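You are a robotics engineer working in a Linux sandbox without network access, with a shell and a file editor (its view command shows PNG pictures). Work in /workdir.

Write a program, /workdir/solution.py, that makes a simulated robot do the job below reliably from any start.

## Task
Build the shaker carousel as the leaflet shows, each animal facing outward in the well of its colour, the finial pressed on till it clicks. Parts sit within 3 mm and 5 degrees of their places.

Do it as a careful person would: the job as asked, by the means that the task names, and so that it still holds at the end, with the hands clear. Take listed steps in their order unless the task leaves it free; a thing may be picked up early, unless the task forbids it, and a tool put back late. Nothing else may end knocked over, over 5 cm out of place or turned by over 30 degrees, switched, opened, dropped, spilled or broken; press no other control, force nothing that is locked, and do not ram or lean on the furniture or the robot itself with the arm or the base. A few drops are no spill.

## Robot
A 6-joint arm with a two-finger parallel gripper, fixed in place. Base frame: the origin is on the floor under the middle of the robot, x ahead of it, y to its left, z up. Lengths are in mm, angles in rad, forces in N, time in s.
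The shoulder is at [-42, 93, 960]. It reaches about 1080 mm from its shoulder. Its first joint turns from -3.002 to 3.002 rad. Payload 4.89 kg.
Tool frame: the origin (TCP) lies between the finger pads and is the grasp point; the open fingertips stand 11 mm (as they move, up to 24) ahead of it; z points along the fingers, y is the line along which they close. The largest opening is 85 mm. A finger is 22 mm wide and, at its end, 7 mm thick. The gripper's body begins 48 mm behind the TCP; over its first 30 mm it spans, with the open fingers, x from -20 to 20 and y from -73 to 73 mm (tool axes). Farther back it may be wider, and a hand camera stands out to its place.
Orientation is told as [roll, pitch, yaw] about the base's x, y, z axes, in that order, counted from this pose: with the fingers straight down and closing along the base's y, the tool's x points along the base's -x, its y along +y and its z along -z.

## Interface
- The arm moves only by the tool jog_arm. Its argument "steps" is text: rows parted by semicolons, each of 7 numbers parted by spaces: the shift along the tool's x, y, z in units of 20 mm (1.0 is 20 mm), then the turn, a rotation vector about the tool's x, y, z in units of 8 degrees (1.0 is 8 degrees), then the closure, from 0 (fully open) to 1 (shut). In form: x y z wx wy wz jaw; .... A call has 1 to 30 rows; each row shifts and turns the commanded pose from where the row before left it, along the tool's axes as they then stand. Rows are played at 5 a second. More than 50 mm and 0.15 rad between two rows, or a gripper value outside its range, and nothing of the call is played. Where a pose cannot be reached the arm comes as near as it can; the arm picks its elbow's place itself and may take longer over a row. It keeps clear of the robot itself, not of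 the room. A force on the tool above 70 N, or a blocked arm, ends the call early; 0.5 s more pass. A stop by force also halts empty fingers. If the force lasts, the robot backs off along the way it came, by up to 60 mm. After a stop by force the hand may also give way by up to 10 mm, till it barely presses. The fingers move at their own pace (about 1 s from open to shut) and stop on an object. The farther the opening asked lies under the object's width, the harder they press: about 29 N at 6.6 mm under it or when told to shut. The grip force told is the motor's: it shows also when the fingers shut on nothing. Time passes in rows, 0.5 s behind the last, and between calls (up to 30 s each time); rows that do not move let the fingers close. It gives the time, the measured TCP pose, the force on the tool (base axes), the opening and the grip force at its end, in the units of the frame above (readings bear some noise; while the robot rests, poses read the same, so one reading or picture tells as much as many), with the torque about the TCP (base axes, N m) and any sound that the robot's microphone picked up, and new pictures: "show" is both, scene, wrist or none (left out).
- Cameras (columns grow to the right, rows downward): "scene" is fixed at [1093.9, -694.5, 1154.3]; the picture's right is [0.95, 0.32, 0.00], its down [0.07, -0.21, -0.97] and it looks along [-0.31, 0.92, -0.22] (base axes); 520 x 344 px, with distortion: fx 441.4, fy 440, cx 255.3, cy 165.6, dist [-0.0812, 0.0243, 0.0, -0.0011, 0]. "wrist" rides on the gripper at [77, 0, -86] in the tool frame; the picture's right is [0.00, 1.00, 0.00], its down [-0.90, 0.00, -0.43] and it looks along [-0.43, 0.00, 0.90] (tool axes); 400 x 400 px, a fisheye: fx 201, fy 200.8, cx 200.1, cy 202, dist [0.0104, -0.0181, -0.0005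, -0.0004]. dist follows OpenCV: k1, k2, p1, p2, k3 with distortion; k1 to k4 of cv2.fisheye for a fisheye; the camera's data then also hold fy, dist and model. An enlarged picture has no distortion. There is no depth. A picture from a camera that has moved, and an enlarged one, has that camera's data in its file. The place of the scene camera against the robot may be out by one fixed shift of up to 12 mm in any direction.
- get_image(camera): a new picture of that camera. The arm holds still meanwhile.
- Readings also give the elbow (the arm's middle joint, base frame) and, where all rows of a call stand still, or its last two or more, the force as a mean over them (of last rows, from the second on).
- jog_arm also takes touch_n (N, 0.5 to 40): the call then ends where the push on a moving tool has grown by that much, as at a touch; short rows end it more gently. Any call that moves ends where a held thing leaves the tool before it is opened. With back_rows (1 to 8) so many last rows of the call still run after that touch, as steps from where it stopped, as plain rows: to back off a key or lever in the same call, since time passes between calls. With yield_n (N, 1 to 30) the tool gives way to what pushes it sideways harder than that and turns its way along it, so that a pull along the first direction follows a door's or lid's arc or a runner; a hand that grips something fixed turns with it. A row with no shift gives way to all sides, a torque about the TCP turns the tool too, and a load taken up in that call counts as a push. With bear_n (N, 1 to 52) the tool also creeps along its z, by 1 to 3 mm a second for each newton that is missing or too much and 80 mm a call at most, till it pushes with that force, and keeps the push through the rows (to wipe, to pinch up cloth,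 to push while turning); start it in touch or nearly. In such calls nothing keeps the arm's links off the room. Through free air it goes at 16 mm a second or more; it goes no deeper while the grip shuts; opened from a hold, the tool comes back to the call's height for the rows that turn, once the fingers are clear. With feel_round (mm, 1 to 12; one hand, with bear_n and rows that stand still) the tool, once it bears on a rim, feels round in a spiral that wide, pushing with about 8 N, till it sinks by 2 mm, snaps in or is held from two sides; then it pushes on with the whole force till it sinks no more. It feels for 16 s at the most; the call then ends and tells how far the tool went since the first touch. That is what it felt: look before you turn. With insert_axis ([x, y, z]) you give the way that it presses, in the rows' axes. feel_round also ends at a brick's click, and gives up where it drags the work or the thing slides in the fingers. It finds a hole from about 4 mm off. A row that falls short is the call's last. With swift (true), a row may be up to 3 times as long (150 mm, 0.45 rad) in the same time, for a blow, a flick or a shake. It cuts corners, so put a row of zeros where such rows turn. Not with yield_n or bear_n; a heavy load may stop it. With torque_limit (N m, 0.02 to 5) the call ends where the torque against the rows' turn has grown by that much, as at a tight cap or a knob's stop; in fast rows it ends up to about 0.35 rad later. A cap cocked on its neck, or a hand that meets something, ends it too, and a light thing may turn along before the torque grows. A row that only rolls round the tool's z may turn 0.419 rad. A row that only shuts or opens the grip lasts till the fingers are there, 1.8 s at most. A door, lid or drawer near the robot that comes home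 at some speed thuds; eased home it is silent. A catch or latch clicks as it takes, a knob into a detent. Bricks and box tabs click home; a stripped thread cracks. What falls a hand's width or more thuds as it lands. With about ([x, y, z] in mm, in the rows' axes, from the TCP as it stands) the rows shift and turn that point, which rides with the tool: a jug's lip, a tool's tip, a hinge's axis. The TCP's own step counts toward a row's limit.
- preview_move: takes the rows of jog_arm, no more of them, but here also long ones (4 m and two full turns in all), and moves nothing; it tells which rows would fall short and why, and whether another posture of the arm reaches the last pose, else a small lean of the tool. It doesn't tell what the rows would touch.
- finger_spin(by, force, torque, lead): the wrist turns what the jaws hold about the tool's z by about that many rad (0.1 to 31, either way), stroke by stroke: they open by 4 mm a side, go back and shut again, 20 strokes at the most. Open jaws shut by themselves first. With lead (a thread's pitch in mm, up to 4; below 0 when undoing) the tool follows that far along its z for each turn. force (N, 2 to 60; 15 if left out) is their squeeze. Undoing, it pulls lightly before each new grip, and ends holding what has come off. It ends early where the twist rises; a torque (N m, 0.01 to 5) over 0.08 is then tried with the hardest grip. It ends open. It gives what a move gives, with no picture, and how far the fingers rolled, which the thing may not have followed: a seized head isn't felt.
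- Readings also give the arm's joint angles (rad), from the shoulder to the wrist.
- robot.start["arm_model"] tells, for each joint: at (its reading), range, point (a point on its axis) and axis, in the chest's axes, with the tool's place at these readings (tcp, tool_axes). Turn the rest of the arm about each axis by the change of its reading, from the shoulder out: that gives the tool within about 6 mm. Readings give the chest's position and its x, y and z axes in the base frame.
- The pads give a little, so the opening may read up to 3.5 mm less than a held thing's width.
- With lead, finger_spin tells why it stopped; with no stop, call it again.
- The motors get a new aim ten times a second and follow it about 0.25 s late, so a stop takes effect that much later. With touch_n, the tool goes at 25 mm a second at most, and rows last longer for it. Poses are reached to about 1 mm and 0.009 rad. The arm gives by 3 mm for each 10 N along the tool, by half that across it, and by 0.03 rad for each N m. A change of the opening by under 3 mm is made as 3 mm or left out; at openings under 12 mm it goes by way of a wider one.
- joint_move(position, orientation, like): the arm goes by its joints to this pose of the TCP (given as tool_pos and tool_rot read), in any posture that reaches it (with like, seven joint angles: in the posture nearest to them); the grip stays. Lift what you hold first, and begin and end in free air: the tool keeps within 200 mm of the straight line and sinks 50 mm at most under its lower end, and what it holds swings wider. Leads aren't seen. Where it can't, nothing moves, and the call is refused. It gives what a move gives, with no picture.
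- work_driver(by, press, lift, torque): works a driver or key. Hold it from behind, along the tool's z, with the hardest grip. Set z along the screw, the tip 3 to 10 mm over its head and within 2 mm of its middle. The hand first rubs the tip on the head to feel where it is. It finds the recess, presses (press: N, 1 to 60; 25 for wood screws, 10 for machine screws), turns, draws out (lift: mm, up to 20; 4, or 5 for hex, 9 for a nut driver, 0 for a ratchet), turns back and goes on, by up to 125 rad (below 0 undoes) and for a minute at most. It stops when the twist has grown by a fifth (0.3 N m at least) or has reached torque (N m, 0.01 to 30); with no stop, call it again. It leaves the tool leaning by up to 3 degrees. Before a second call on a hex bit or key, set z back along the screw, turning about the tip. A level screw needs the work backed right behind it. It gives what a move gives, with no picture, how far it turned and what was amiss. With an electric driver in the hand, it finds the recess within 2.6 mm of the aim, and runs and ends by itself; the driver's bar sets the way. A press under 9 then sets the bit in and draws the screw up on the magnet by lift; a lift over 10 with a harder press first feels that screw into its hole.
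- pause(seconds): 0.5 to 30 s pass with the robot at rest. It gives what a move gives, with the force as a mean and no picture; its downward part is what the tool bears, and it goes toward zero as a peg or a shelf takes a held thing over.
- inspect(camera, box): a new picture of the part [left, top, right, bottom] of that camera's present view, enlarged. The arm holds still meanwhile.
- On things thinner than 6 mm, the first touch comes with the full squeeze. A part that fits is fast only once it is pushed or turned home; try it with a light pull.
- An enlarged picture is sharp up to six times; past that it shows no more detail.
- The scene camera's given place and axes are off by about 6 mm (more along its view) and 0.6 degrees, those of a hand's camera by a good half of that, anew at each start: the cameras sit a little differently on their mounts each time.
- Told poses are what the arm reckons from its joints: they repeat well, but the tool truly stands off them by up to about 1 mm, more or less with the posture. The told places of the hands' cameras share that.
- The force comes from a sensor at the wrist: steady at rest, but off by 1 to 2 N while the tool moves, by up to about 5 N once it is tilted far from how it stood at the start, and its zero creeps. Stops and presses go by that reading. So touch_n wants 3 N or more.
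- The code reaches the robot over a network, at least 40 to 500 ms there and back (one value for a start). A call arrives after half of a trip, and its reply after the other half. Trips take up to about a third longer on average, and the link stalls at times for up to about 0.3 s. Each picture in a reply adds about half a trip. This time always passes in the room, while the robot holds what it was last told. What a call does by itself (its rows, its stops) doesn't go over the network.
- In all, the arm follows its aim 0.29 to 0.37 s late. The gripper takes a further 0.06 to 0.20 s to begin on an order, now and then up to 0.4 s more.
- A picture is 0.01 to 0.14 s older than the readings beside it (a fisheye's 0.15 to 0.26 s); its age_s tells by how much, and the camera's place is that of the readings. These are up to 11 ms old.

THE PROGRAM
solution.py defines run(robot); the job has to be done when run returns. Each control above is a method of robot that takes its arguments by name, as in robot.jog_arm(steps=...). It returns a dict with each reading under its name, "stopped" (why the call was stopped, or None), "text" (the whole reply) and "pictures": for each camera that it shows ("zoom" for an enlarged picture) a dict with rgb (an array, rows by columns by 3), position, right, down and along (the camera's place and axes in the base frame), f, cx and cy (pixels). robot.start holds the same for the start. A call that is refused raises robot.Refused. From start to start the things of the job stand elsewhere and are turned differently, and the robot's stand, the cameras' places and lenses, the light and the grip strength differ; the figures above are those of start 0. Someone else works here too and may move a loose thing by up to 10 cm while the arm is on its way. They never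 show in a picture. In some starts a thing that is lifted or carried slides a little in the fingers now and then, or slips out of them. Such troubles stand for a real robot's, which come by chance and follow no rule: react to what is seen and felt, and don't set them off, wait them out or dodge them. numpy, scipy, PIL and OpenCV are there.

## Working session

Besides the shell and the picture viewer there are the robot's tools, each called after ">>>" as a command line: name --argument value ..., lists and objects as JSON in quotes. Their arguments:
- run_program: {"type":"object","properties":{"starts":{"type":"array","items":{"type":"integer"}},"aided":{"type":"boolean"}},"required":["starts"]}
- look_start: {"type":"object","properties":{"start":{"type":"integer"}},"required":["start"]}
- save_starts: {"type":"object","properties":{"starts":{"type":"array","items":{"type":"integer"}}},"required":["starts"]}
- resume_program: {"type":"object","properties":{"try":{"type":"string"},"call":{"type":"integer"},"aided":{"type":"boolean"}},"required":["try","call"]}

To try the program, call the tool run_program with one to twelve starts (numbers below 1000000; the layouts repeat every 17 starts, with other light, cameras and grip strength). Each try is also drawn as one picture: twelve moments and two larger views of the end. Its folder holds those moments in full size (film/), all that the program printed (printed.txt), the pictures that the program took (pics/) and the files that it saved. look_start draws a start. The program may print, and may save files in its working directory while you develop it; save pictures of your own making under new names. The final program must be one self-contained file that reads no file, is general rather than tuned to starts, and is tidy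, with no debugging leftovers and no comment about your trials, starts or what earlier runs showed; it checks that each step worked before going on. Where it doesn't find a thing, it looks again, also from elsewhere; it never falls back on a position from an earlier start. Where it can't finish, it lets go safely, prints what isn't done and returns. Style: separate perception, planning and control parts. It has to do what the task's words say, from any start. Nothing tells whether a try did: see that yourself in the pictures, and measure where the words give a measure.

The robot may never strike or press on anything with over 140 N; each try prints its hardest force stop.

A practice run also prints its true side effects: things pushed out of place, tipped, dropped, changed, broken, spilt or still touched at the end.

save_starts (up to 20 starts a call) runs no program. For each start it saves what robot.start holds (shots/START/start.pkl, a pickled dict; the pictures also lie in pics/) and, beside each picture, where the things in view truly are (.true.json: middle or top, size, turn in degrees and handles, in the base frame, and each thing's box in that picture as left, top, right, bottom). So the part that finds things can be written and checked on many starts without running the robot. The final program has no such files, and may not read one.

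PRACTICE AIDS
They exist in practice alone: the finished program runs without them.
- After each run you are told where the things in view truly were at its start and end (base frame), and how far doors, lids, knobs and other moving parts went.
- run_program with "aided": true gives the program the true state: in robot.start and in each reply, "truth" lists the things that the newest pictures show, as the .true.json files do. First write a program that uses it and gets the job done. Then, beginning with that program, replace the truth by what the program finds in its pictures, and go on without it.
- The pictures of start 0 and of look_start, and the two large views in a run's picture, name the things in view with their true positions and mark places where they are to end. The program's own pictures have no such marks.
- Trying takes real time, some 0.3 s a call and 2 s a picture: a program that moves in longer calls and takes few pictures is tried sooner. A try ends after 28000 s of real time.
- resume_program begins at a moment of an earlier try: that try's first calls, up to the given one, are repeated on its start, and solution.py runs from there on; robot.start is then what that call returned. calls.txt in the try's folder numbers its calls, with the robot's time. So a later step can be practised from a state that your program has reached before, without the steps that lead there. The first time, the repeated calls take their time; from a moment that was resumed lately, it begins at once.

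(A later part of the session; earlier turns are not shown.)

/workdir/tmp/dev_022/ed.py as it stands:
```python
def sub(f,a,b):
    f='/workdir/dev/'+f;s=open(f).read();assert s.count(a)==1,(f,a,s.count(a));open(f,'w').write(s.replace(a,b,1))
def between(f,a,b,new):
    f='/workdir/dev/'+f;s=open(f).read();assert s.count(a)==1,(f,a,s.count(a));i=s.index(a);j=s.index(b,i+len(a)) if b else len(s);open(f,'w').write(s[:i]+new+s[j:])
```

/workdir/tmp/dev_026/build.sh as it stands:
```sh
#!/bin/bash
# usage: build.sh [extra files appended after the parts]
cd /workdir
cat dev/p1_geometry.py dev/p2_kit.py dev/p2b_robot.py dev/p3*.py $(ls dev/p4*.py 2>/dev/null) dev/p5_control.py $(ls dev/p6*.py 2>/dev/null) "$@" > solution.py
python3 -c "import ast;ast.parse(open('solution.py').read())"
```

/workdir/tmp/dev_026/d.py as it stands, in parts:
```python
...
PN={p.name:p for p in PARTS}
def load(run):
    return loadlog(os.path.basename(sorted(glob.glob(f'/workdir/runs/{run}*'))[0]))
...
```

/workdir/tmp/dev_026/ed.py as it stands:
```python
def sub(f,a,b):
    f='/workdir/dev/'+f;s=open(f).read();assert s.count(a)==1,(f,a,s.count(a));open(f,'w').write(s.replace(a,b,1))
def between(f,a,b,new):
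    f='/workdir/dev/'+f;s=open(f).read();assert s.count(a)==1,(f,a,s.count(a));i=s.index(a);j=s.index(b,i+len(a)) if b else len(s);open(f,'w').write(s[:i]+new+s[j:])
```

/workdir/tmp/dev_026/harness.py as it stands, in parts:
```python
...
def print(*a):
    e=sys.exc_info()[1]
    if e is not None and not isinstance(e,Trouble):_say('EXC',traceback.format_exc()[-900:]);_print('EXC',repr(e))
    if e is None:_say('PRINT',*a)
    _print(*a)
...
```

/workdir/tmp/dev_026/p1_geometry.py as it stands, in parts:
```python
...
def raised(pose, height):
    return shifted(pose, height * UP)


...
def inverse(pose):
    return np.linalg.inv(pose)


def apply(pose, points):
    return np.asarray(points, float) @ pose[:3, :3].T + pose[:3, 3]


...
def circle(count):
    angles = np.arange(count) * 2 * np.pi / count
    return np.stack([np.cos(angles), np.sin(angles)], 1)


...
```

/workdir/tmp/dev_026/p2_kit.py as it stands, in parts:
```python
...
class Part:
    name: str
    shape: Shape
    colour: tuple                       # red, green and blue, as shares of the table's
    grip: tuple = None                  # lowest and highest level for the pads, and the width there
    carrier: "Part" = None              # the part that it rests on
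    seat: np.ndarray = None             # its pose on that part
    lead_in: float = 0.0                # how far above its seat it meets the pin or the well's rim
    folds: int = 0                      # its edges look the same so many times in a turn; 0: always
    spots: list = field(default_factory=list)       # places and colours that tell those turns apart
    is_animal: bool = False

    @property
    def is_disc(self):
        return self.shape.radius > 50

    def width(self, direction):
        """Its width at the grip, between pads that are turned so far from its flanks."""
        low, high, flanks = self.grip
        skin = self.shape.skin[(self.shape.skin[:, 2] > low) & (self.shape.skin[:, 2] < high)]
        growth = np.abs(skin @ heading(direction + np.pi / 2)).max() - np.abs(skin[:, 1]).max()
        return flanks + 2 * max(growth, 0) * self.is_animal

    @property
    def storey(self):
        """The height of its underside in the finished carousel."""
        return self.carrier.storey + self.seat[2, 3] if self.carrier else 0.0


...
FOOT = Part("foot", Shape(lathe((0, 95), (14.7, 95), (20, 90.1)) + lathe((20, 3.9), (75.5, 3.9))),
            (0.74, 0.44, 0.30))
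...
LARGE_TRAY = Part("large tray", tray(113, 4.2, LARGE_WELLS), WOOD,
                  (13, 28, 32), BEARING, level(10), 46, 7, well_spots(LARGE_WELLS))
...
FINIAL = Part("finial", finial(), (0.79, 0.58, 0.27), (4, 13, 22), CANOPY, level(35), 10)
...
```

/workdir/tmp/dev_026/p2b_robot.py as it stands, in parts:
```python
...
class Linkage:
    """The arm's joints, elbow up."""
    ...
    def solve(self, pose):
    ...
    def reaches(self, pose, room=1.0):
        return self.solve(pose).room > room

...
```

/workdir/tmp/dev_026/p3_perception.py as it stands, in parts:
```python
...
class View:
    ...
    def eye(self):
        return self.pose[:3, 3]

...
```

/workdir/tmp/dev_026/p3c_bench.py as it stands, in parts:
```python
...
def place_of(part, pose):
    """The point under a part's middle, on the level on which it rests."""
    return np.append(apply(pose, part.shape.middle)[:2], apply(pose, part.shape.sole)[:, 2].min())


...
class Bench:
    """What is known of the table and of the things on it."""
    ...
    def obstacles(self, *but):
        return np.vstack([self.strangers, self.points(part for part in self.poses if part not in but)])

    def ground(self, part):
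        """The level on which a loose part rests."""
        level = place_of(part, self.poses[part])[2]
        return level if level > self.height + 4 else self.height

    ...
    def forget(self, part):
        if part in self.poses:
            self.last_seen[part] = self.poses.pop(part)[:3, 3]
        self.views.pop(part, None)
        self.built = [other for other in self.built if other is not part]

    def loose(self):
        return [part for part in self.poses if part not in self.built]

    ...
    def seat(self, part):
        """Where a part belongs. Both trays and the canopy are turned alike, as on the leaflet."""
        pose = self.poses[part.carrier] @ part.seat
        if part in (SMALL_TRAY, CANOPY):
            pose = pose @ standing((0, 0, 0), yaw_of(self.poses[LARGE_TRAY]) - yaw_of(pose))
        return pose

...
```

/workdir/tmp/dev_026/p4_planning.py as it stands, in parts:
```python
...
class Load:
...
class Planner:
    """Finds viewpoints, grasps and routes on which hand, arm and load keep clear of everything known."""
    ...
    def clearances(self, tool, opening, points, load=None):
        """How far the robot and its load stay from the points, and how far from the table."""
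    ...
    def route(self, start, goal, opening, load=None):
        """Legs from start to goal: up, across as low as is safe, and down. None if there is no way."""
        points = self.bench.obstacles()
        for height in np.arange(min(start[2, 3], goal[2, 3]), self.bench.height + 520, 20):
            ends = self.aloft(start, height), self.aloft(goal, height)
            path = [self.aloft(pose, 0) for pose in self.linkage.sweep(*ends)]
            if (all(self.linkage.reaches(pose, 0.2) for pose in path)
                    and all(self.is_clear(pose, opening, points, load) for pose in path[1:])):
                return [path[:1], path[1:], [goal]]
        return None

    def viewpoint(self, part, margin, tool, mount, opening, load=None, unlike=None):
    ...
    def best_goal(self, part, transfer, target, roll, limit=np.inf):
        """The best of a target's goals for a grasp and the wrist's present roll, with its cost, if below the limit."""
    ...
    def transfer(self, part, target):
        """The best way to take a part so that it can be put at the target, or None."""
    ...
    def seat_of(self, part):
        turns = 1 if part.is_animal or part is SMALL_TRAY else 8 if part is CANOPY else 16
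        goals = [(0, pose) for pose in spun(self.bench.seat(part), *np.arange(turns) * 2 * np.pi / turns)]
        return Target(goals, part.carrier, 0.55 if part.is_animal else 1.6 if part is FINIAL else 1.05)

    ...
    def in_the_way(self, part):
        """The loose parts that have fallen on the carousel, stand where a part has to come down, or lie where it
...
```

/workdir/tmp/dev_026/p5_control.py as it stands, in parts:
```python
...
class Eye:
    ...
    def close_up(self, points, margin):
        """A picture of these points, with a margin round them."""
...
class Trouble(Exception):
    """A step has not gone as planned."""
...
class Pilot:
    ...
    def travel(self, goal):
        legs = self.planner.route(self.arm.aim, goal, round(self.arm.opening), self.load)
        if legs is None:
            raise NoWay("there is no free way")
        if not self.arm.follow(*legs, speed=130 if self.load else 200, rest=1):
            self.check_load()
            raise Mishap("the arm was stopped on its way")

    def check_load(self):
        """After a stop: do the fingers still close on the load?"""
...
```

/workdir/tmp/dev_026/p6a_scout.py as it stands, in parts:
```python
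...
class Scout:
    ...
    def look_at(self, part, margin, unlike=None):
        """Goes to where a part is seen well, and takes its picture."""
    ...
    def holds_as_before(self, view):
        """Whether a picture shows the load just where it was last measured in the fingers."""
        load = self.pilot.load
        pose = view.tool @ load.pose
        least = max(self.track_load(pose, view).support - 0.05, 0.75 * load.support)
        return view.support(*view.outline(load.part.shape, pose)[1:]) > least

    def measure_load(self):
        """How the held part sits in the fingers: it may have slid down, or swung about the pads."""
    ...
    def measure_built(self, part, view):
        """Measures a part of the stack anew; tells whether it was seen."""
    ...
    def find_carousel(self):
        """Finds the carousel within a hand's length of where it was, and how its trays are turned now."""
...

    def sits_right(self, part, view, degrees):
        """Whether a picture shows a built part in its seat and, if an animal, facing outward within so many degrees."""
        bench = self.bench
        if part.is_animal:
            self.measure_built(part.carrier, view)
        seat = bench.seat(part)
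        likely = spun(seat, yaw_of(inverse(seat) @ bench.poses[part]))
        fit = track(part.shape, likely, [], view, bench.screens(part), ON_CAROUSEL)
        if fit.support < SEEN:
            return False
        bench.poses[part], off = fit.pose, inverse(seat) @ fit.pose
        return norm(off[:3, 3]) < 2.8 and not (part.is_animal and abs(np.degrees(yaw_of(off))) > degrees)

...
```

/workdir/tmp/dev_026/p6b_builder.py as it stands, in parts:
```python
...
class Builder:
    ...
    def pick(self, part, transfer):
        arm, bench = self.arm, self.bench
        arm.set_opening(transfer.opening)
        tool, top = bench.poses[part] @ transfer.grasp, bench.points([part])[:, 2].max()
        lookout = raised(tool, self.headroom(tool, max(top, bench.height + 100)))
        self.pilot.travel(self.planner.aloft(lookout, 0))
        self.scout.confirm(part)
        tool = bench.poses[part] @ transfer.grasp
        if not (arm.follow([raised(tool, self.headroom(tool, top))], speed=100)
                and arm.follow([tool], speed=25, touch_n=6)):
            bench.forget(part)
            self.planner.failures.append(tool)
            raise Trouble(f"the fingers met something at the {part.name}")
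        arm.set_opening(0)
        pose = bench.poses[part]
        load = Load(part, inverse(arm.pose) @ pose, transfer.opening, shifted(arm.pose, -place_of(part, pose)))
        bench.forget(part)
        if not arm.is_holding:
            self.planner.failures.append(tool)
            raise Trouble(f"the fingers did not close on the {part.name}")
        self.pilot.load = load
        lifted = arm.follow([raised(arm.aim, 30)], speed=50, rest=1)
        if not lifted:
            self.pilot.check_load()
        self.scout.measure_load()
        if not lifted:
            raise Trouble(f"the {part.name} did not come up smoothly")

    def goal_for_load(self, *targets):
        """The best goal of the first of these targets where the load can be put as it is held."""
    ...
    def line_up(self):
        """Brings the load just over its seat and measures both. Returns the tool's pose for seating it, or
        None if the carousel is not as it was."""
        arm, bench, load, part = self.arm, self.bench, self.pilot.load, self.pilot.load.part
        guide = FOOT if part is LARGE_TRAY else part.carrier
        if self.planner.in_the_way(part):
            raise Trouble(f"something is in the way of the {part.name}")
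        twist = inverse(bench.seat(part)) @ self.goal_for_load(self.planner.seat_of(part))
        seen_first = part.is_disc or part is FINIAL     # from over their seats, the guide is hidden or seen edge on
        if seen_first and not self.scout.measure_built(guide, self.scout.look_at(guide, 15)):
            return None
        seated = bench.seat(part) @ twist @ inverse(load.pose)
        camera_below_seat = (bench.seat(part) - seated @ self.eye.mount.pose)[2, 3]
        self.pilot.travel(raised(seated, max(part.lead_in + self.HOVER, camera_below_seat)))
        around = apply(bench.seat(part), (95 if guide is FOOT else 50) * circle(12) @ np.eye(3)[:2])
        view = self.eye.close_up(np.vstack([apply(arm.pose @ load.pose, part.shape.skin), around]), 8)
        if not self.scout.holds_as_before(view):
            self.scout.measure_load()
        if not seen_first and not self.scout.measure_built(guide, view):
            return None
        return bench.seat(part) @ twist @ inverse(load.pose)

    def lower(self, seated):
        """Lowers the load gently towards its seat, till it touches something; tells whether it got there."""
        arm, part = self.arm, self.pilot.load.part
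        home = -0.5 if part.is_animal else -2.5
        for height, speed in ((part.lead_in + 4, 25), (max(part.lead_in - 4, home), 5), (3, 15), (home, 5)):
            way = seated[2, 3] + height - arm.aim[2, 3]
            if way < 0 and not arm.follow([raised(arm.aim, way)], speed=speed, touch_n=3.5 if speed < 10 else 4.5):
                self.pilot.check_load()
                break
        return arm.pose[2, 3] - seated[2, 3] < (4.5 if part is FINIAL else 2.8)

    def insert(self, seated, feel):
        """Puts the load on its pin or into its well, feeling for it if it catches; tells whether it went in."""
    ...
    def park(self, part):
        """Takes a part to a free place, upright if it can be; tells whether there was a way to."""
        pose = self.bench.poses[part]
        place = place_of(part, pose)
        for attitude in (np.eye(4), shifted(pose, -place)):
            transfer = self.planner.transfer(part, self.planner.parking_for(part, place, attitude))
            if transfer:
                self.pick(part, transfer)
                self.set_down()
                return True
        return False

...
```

View /workdir/runs/026_start202/film.png

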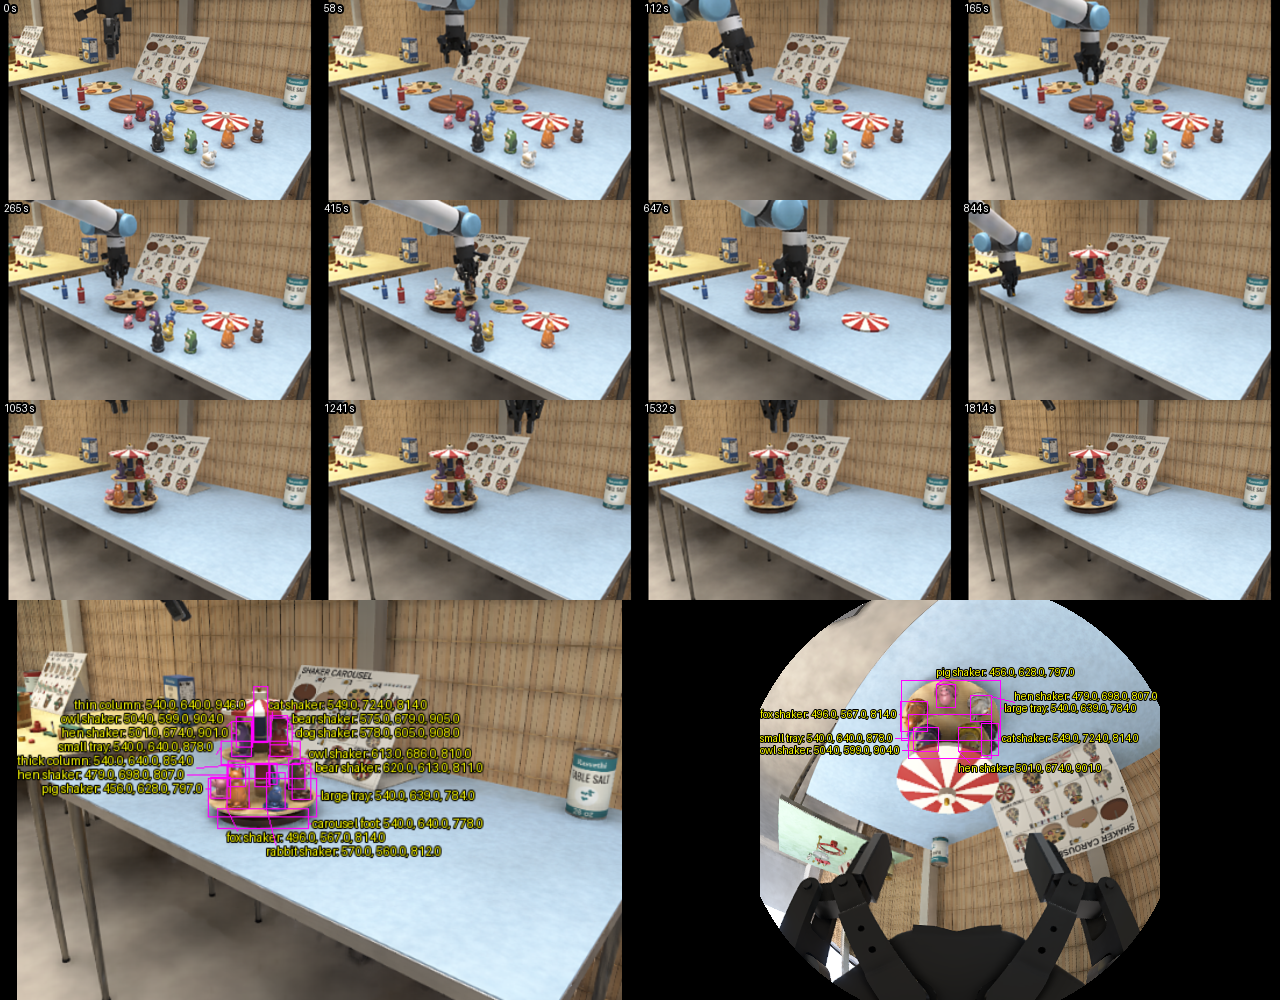

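```bash
cd /workdir/dev; python3 - <<'E'
from ed import *
sub('p3c_bench.py','''    def ground(self, part):''','''    def leeway(self):
        """Points as high as each loose part, wherever someone may have moved it since it was seen."""
        points = [np.zeros((0, 3))]
        for part in self.loose():
            pose, top = self.poses[part], self.points([part])[:, 2].max()
            rings = [r * circle(int(r / 3)) for r in np.arange(10, 110 + part.shape.reach / 2, 20)]
            points.append(np.insert(np.vstack(rings) + place_of(part, pose)[:2], 2, top, axis=1))
        return np.vstack(points)

    def ground(self, part):''')
sub('p4_planning.py','''                return [path[:1], path[1:], [goal]]
        return None
''','''                path = self.lowered(path, min(start[2, 3], goal[2, 3]), opening, load) if load else path
                return [path[:1], path[1:], [goal]]
        return None

    def lowered(self, path, limit, opening, load):
        """A path brought down towards a height as far as the things under it allow, so that nothing falls far."""
        points = np.vstack([self.bench.obstacles(), self.bench.leeway()])

        def room_below(pose):
            drop = 0
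            while pose[2, 3] - drop - 8 > limit and self.linkage.reaches(raised(pose, -drop - 8), 0.2):
                gap, height = self.clearances(raised(pose, -drop - 8), opening, points, load)
                if gap < 14 or height < 25:
                    break
                drop += 8
            return drop

        drops = ndimage.minimum_filter1d([room_below(pose) for pose in path], 5)
        return [raised(pose, -drop) for pose, drop in zip(path, drops)]
''')
E
cd ..; cat > tmp/h13.py <<'E'
import sys;sys.path.insert(0,'/workdir/tmp')
from f1 import *
for run in sys.argv[1:]:
  D=load(run)
  for S in D['states']:
    b=Bench(S['height']);b.strangers=S['strangers'];b.poses={PN[k]:q for k,q in S['poses'].items()};b.built=[PN[k] for k in S['built']]
    P=Planner(Linkage(D['start']),b);part=PN[S['part']];T=P.transfer(part,P.seat_of(part))
    if T is None:continue
    start=raised(b.poses[part]@T.grasp,30);b.forget(part);ld=Load(part,inverse(T.grasp),T.opening,None)
    goal,_=P.best_goal(part,T,P.seat_of(part),P.linkage.solve(start).roll);goal=raised(goal@T.grasp,part.lead_in+18)
    t=time.time();legs=P.route(start,goal,round(part.grip[2]),ld);t=time.time()-t
    print(f'{part.name:13s}{t:4.1f}s',' '.join(str(round(apply(q@ld.pose,part.shape.skin)[:,2].min()-b.height)) for q in sum(legs,[])))
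E
python3 tmp/h13.py 026_start206 026_start202
```

```text
bearing       0.1s 130 130 130 130 130 130 130 130 130 130 130 130 130 106 90 90 90 94
large tray    0.1s 130 130 130 130 130 130 130 130 130 130 130 130 130 130 130 130 130 130 130 130 93
white hen     0.2s 90 90 90 90 90 90 90 90 90 90 90 90 90 90 90 90 106 130 130 130 59
blue rabbit   0.1s 98 98 98 98 98 98 98 98 98 98 90 90 90 90 60
green owl     0.3s 58 58 90 98 106 106 106 106 106 106 106 98 90 90 74 58 59
bearing       0.1s 130 130 130 130 130 130 130 130 130 130 130 122 114 90 94
large tray    0.1s 130 130 130 130 130 130 130 130 130 130 130 130 130 130 130 130 130 130 130 130 130 130 130 94
white hen     0.3s 98 98 98 98 98 98 98 98 98 98 98 98 98 98 98 98 98 98 98 90 90 90 90 90 90 90 90 90 90 90 90 90 90 90 90 90 90 90 130 130 130 59
blue rabbit   0.2s 90 90 90 90 90 90 90 90 90 90 90 90 90 90 90 90 90 90 60
green owl     0.3s 98 98 98 98 98 98 98 98 98 98 98 98 98 90 90 90 90 90 90 90 90 90 90 90 90 90 90 90 90 90 90 61
pink pig      0.2s 90 90 90 90 90 90 90 90 90 90 90 90 90 90 90 90 130 130 130 130 60
brown bear    0.5s 98 98 97 97 105 104 104 104 104 103 103 103 103 103 103 103 102 102 94 94 62 54 54 54 54 54 54 54 54 54 62 70 86 95 95 95 95 95 95 96 96 96 96 97 97 97 97 98 60
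black cat     0.3s 90 90 90 90 90 90 90 90 90 90 90 90 90 90 90 90 90 90 90 106 130 130 130 130 130 130 130 130 130 122 122 122 114 60
orange fox    0.3s 50 82 82 82 82 82 90 90 90 90 90 90 90 90 90 90 90 90 90 90 90 98 130 130 130 130 130 130 130 130 122 98 60
thick column  0.2s 130 130 130 130 130 130 82 90 98 106 106 106 106 106 98 90 95
small tray    0.2s 94 117 124 124 123 122 122 122 129 177 177 177 178 186 186 187 188 189 189 190 188
yellow hen    0.6s 94 94 94 94 94 94 94 94 94 94 94 94 94 94 94 94 94 94 102 118 150 150 150 150 150 150 174 190 190 190 190 190 190 190 190 190 190 190 154
red dog       0.3s 86 102 118 126 158 157 157 157 157 157 157 157 173 173 173 156
purple owl    0.6s 38 38 38 38 38 78 94 118 150 150 150 158 158 158 158 158 158 154
teal bear     1.2s 38 38 38 38 38 38 38 38 38 94 102 102 102 102 126 150 182 190 198 222 222 222 222 222 222 222 222 222 222 214 158 158 158 154
thin column   0.7s 38 38 38 38 38 38 38 38 38 38 46 102 118 142 174 214 214 214 214 214 214 214 198 188
canopy        0.7s 34 34 34 34 34 34 34 34 34 58 122 146 218 226 226 226 282 282 282 282 282 282 282 282 282 282 279
finial        2.0s 30 30 30 30 30 30 30 30 29 29 29 29 29 29 37 69 214 230 239 248 249 250 259 269 279 312 314 316 279
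```

```bash
cd /workdir; python3 - <<'E'
import glob,pickle,os,numpy as np
for f in sorted(glob.glob('runs/0[12]*/log.pkl')):
    try:D=pickle.load(open(f,'rb'))
    except Exception as e:continue
    P=[]
    for e in D['log']:
        T=e.get('truth')
        if not T:continue
        if isinstance(T,dict):T=sum([v for v in T.values() if isinstance(v,list)],[])
        for t in T:
            if isinstance(t,dict) and 'foot' in str(t.get('name','')):P.append(t.get('middle'))
    if P:
        d=np.ptp(np.array(P,float),axis=0).max()
        if d>4:print(f,d)
    else:print(f,'no truth',end='; ')
E
grep -c "" /dev/null; grep -l "search_built" runs/0*/log.txt | wc -l
```

```text
0
0
```

```bash
cd /workdir/dev; python3 - <<'E'
from ed import *
sub('p2_kit.py','''    def width(self, direction):''','''    @property
    def guide(self):
        """The part whose pin or well takes it."""
        return FOOT if self is LARGE_TRAY else self.carrier

    @property
    def hides_guide(self):
        """Whether, with this part held over its seat, the camera sees the guide not at all or only edge on."""
        return self.is_disc or self is FINIAL

    def width(self, direction):''')
between('p6b_builder.py','''        guide = FOOT if part is LARGE_TRAY else part.carrier
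''','''    def lower(self, seated):''','''        if self.planner.in_the_way(part):
            raise Trouble(f"something is in the way of the {part.name}")
        twist = inverse(bench.seat(part)) @ self.goal_for_load(self.planner.seat_of(part))
        seated = bench.seat(part) @ twist @ inverse(load.pose)
        camera_below_seat = (bench.seat(part) - seated @ self.eye.mount.pose)[2, 3]
        self.pilot.travel(raised(seated, max(part.lead_in + self.HOVER, camera_below_seat)))
        around = apply(bench.seat(part), (95 if part.guide is FOOT else 50) * circle(12) @ np.eye(3)[:2])
        view = self.eye.close_up(np.vstack([apply(arm.pose @ load.pose, part.shape.skin), around]), 8)
        if not self.scout.holds_as_before(view):
            self.scout.measure_load()
        if not (part.hides_guide or self.scout.measure_built(part.guide, view)):
            return None
        return bench.seat(part) @ twist @ inverse(load.pose)

''')
sub('p6b_builder.py','''        self.pick(part, transfer)
        self.arm.has_heard_click = False
''','''        self.scout.preview_guide(part)
        self.pick(part, transfer)
        self.arm.has_heard_click = False
''')
sub('p6b_builder.py','''                self.pilot.check_load()
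        else:
''','''                self.pilot.check_load()
                self.scout.preview_guide(part)
        else:
''')
sub('p6a_scout.py','''    def sits_right(self, part, view, degrees):''','''    def preview_guide(self, part):
        """Measures a part's guide from the side, if it will not be seen from over the seat."""
        if part.hides_guide and not self.measure_built(part.guide, self.look_at(part.guide, 15)):
            self.find_carousel()

    def sits_right(self, part, view, degrees):''')
E
cat ed.py; sed -n '/def line_up/,/def insert/p' p6b_builder.py; cd ..; dev/build.sh dev/harness.py; awk 'length>120' dev/p*.py
```

```text
def sub(f,a,b):
    f='/workdir/dev/'+f;s=open(f).read();assert s.count(a)==1,(f,a,s.count(a));open(f,'w').write(s.replace(a,b,1))
def between(f,a,b,new):
    f='/workdir/dev/'+f;s=open(f).read();assert s.count(a)==1,(f,a,s.count(a));i=s.index(a);j=s.index(b,i+len(a)) if b else len(s);open(f,'w').write(s[:i]+new+s[j:])
    def line_up(self):
        """Brings the load just over its seat and measures both. Returns the tool's pose for seating it, or
        None if the carousel is not as it was."""
        arm, bench, load, part = self.arm, self.bench, self.pilot.load, self.pilot.load.part
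        if self.planner.in_the_way(part):
            raise Trouble(f"something is in the way of the {part.name}")
        twist = inverse(bench.seat(part)) @ self.goal_for_load(self.planner.seat_of(part))
        seated = bench.seat(part) @ twist @ inverse(load.pose)
        camera_below_seat = (bench.seat(part) - seated @ self.eye.mount.pose)[2, 3]
        self.pilot.travel(raised(seated, max(part.lead_in + self.HOVER, camera_below_seat)))
        around = apply(bench.seat(part), (95 if part.guide is FOOT else 50) * circle(12) @ np.eye(3)[:2])
        view = self.eye.close_up(np.vstack([apply(arm.pose @ load.pose, part.shape.skin), around]), 8)
        if not self.scout.holds_as_before(view):
            self.scout.measure_load()
        if not (part.hides_guide or self.scout.measure_built(part.guide, view)):
            return None
        return bench.seat(part) @ twist @ inverse(load.pose)

    def lower(self, seated):
        """Lowers the load gently towards its seat, till it touches something; tells whether it got there."""
        arm, part = self.arm, self.pilot.load.part
        home = -0.5 if part.is_animal else -2.5
        for height, speed in ((part.lead_in + 4, 25), (max(part.lead_in - 4, home), 5), (3, 15), (home, 5)):
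            way = seated[2, 3] + height - arm.aim[2, 3]
            if way < 0 and not arm.follow([raised(arm.aim, way)], speed=speed, touch_n=3.5 if speed < 10 else 4.5):
                self.pilot.check_load()
                break
        return arm.pose[2, 3] - seated[2, 3] < (4.5 if part is FINIAL else 2.8)

    def insert(self, seated, feel):
```

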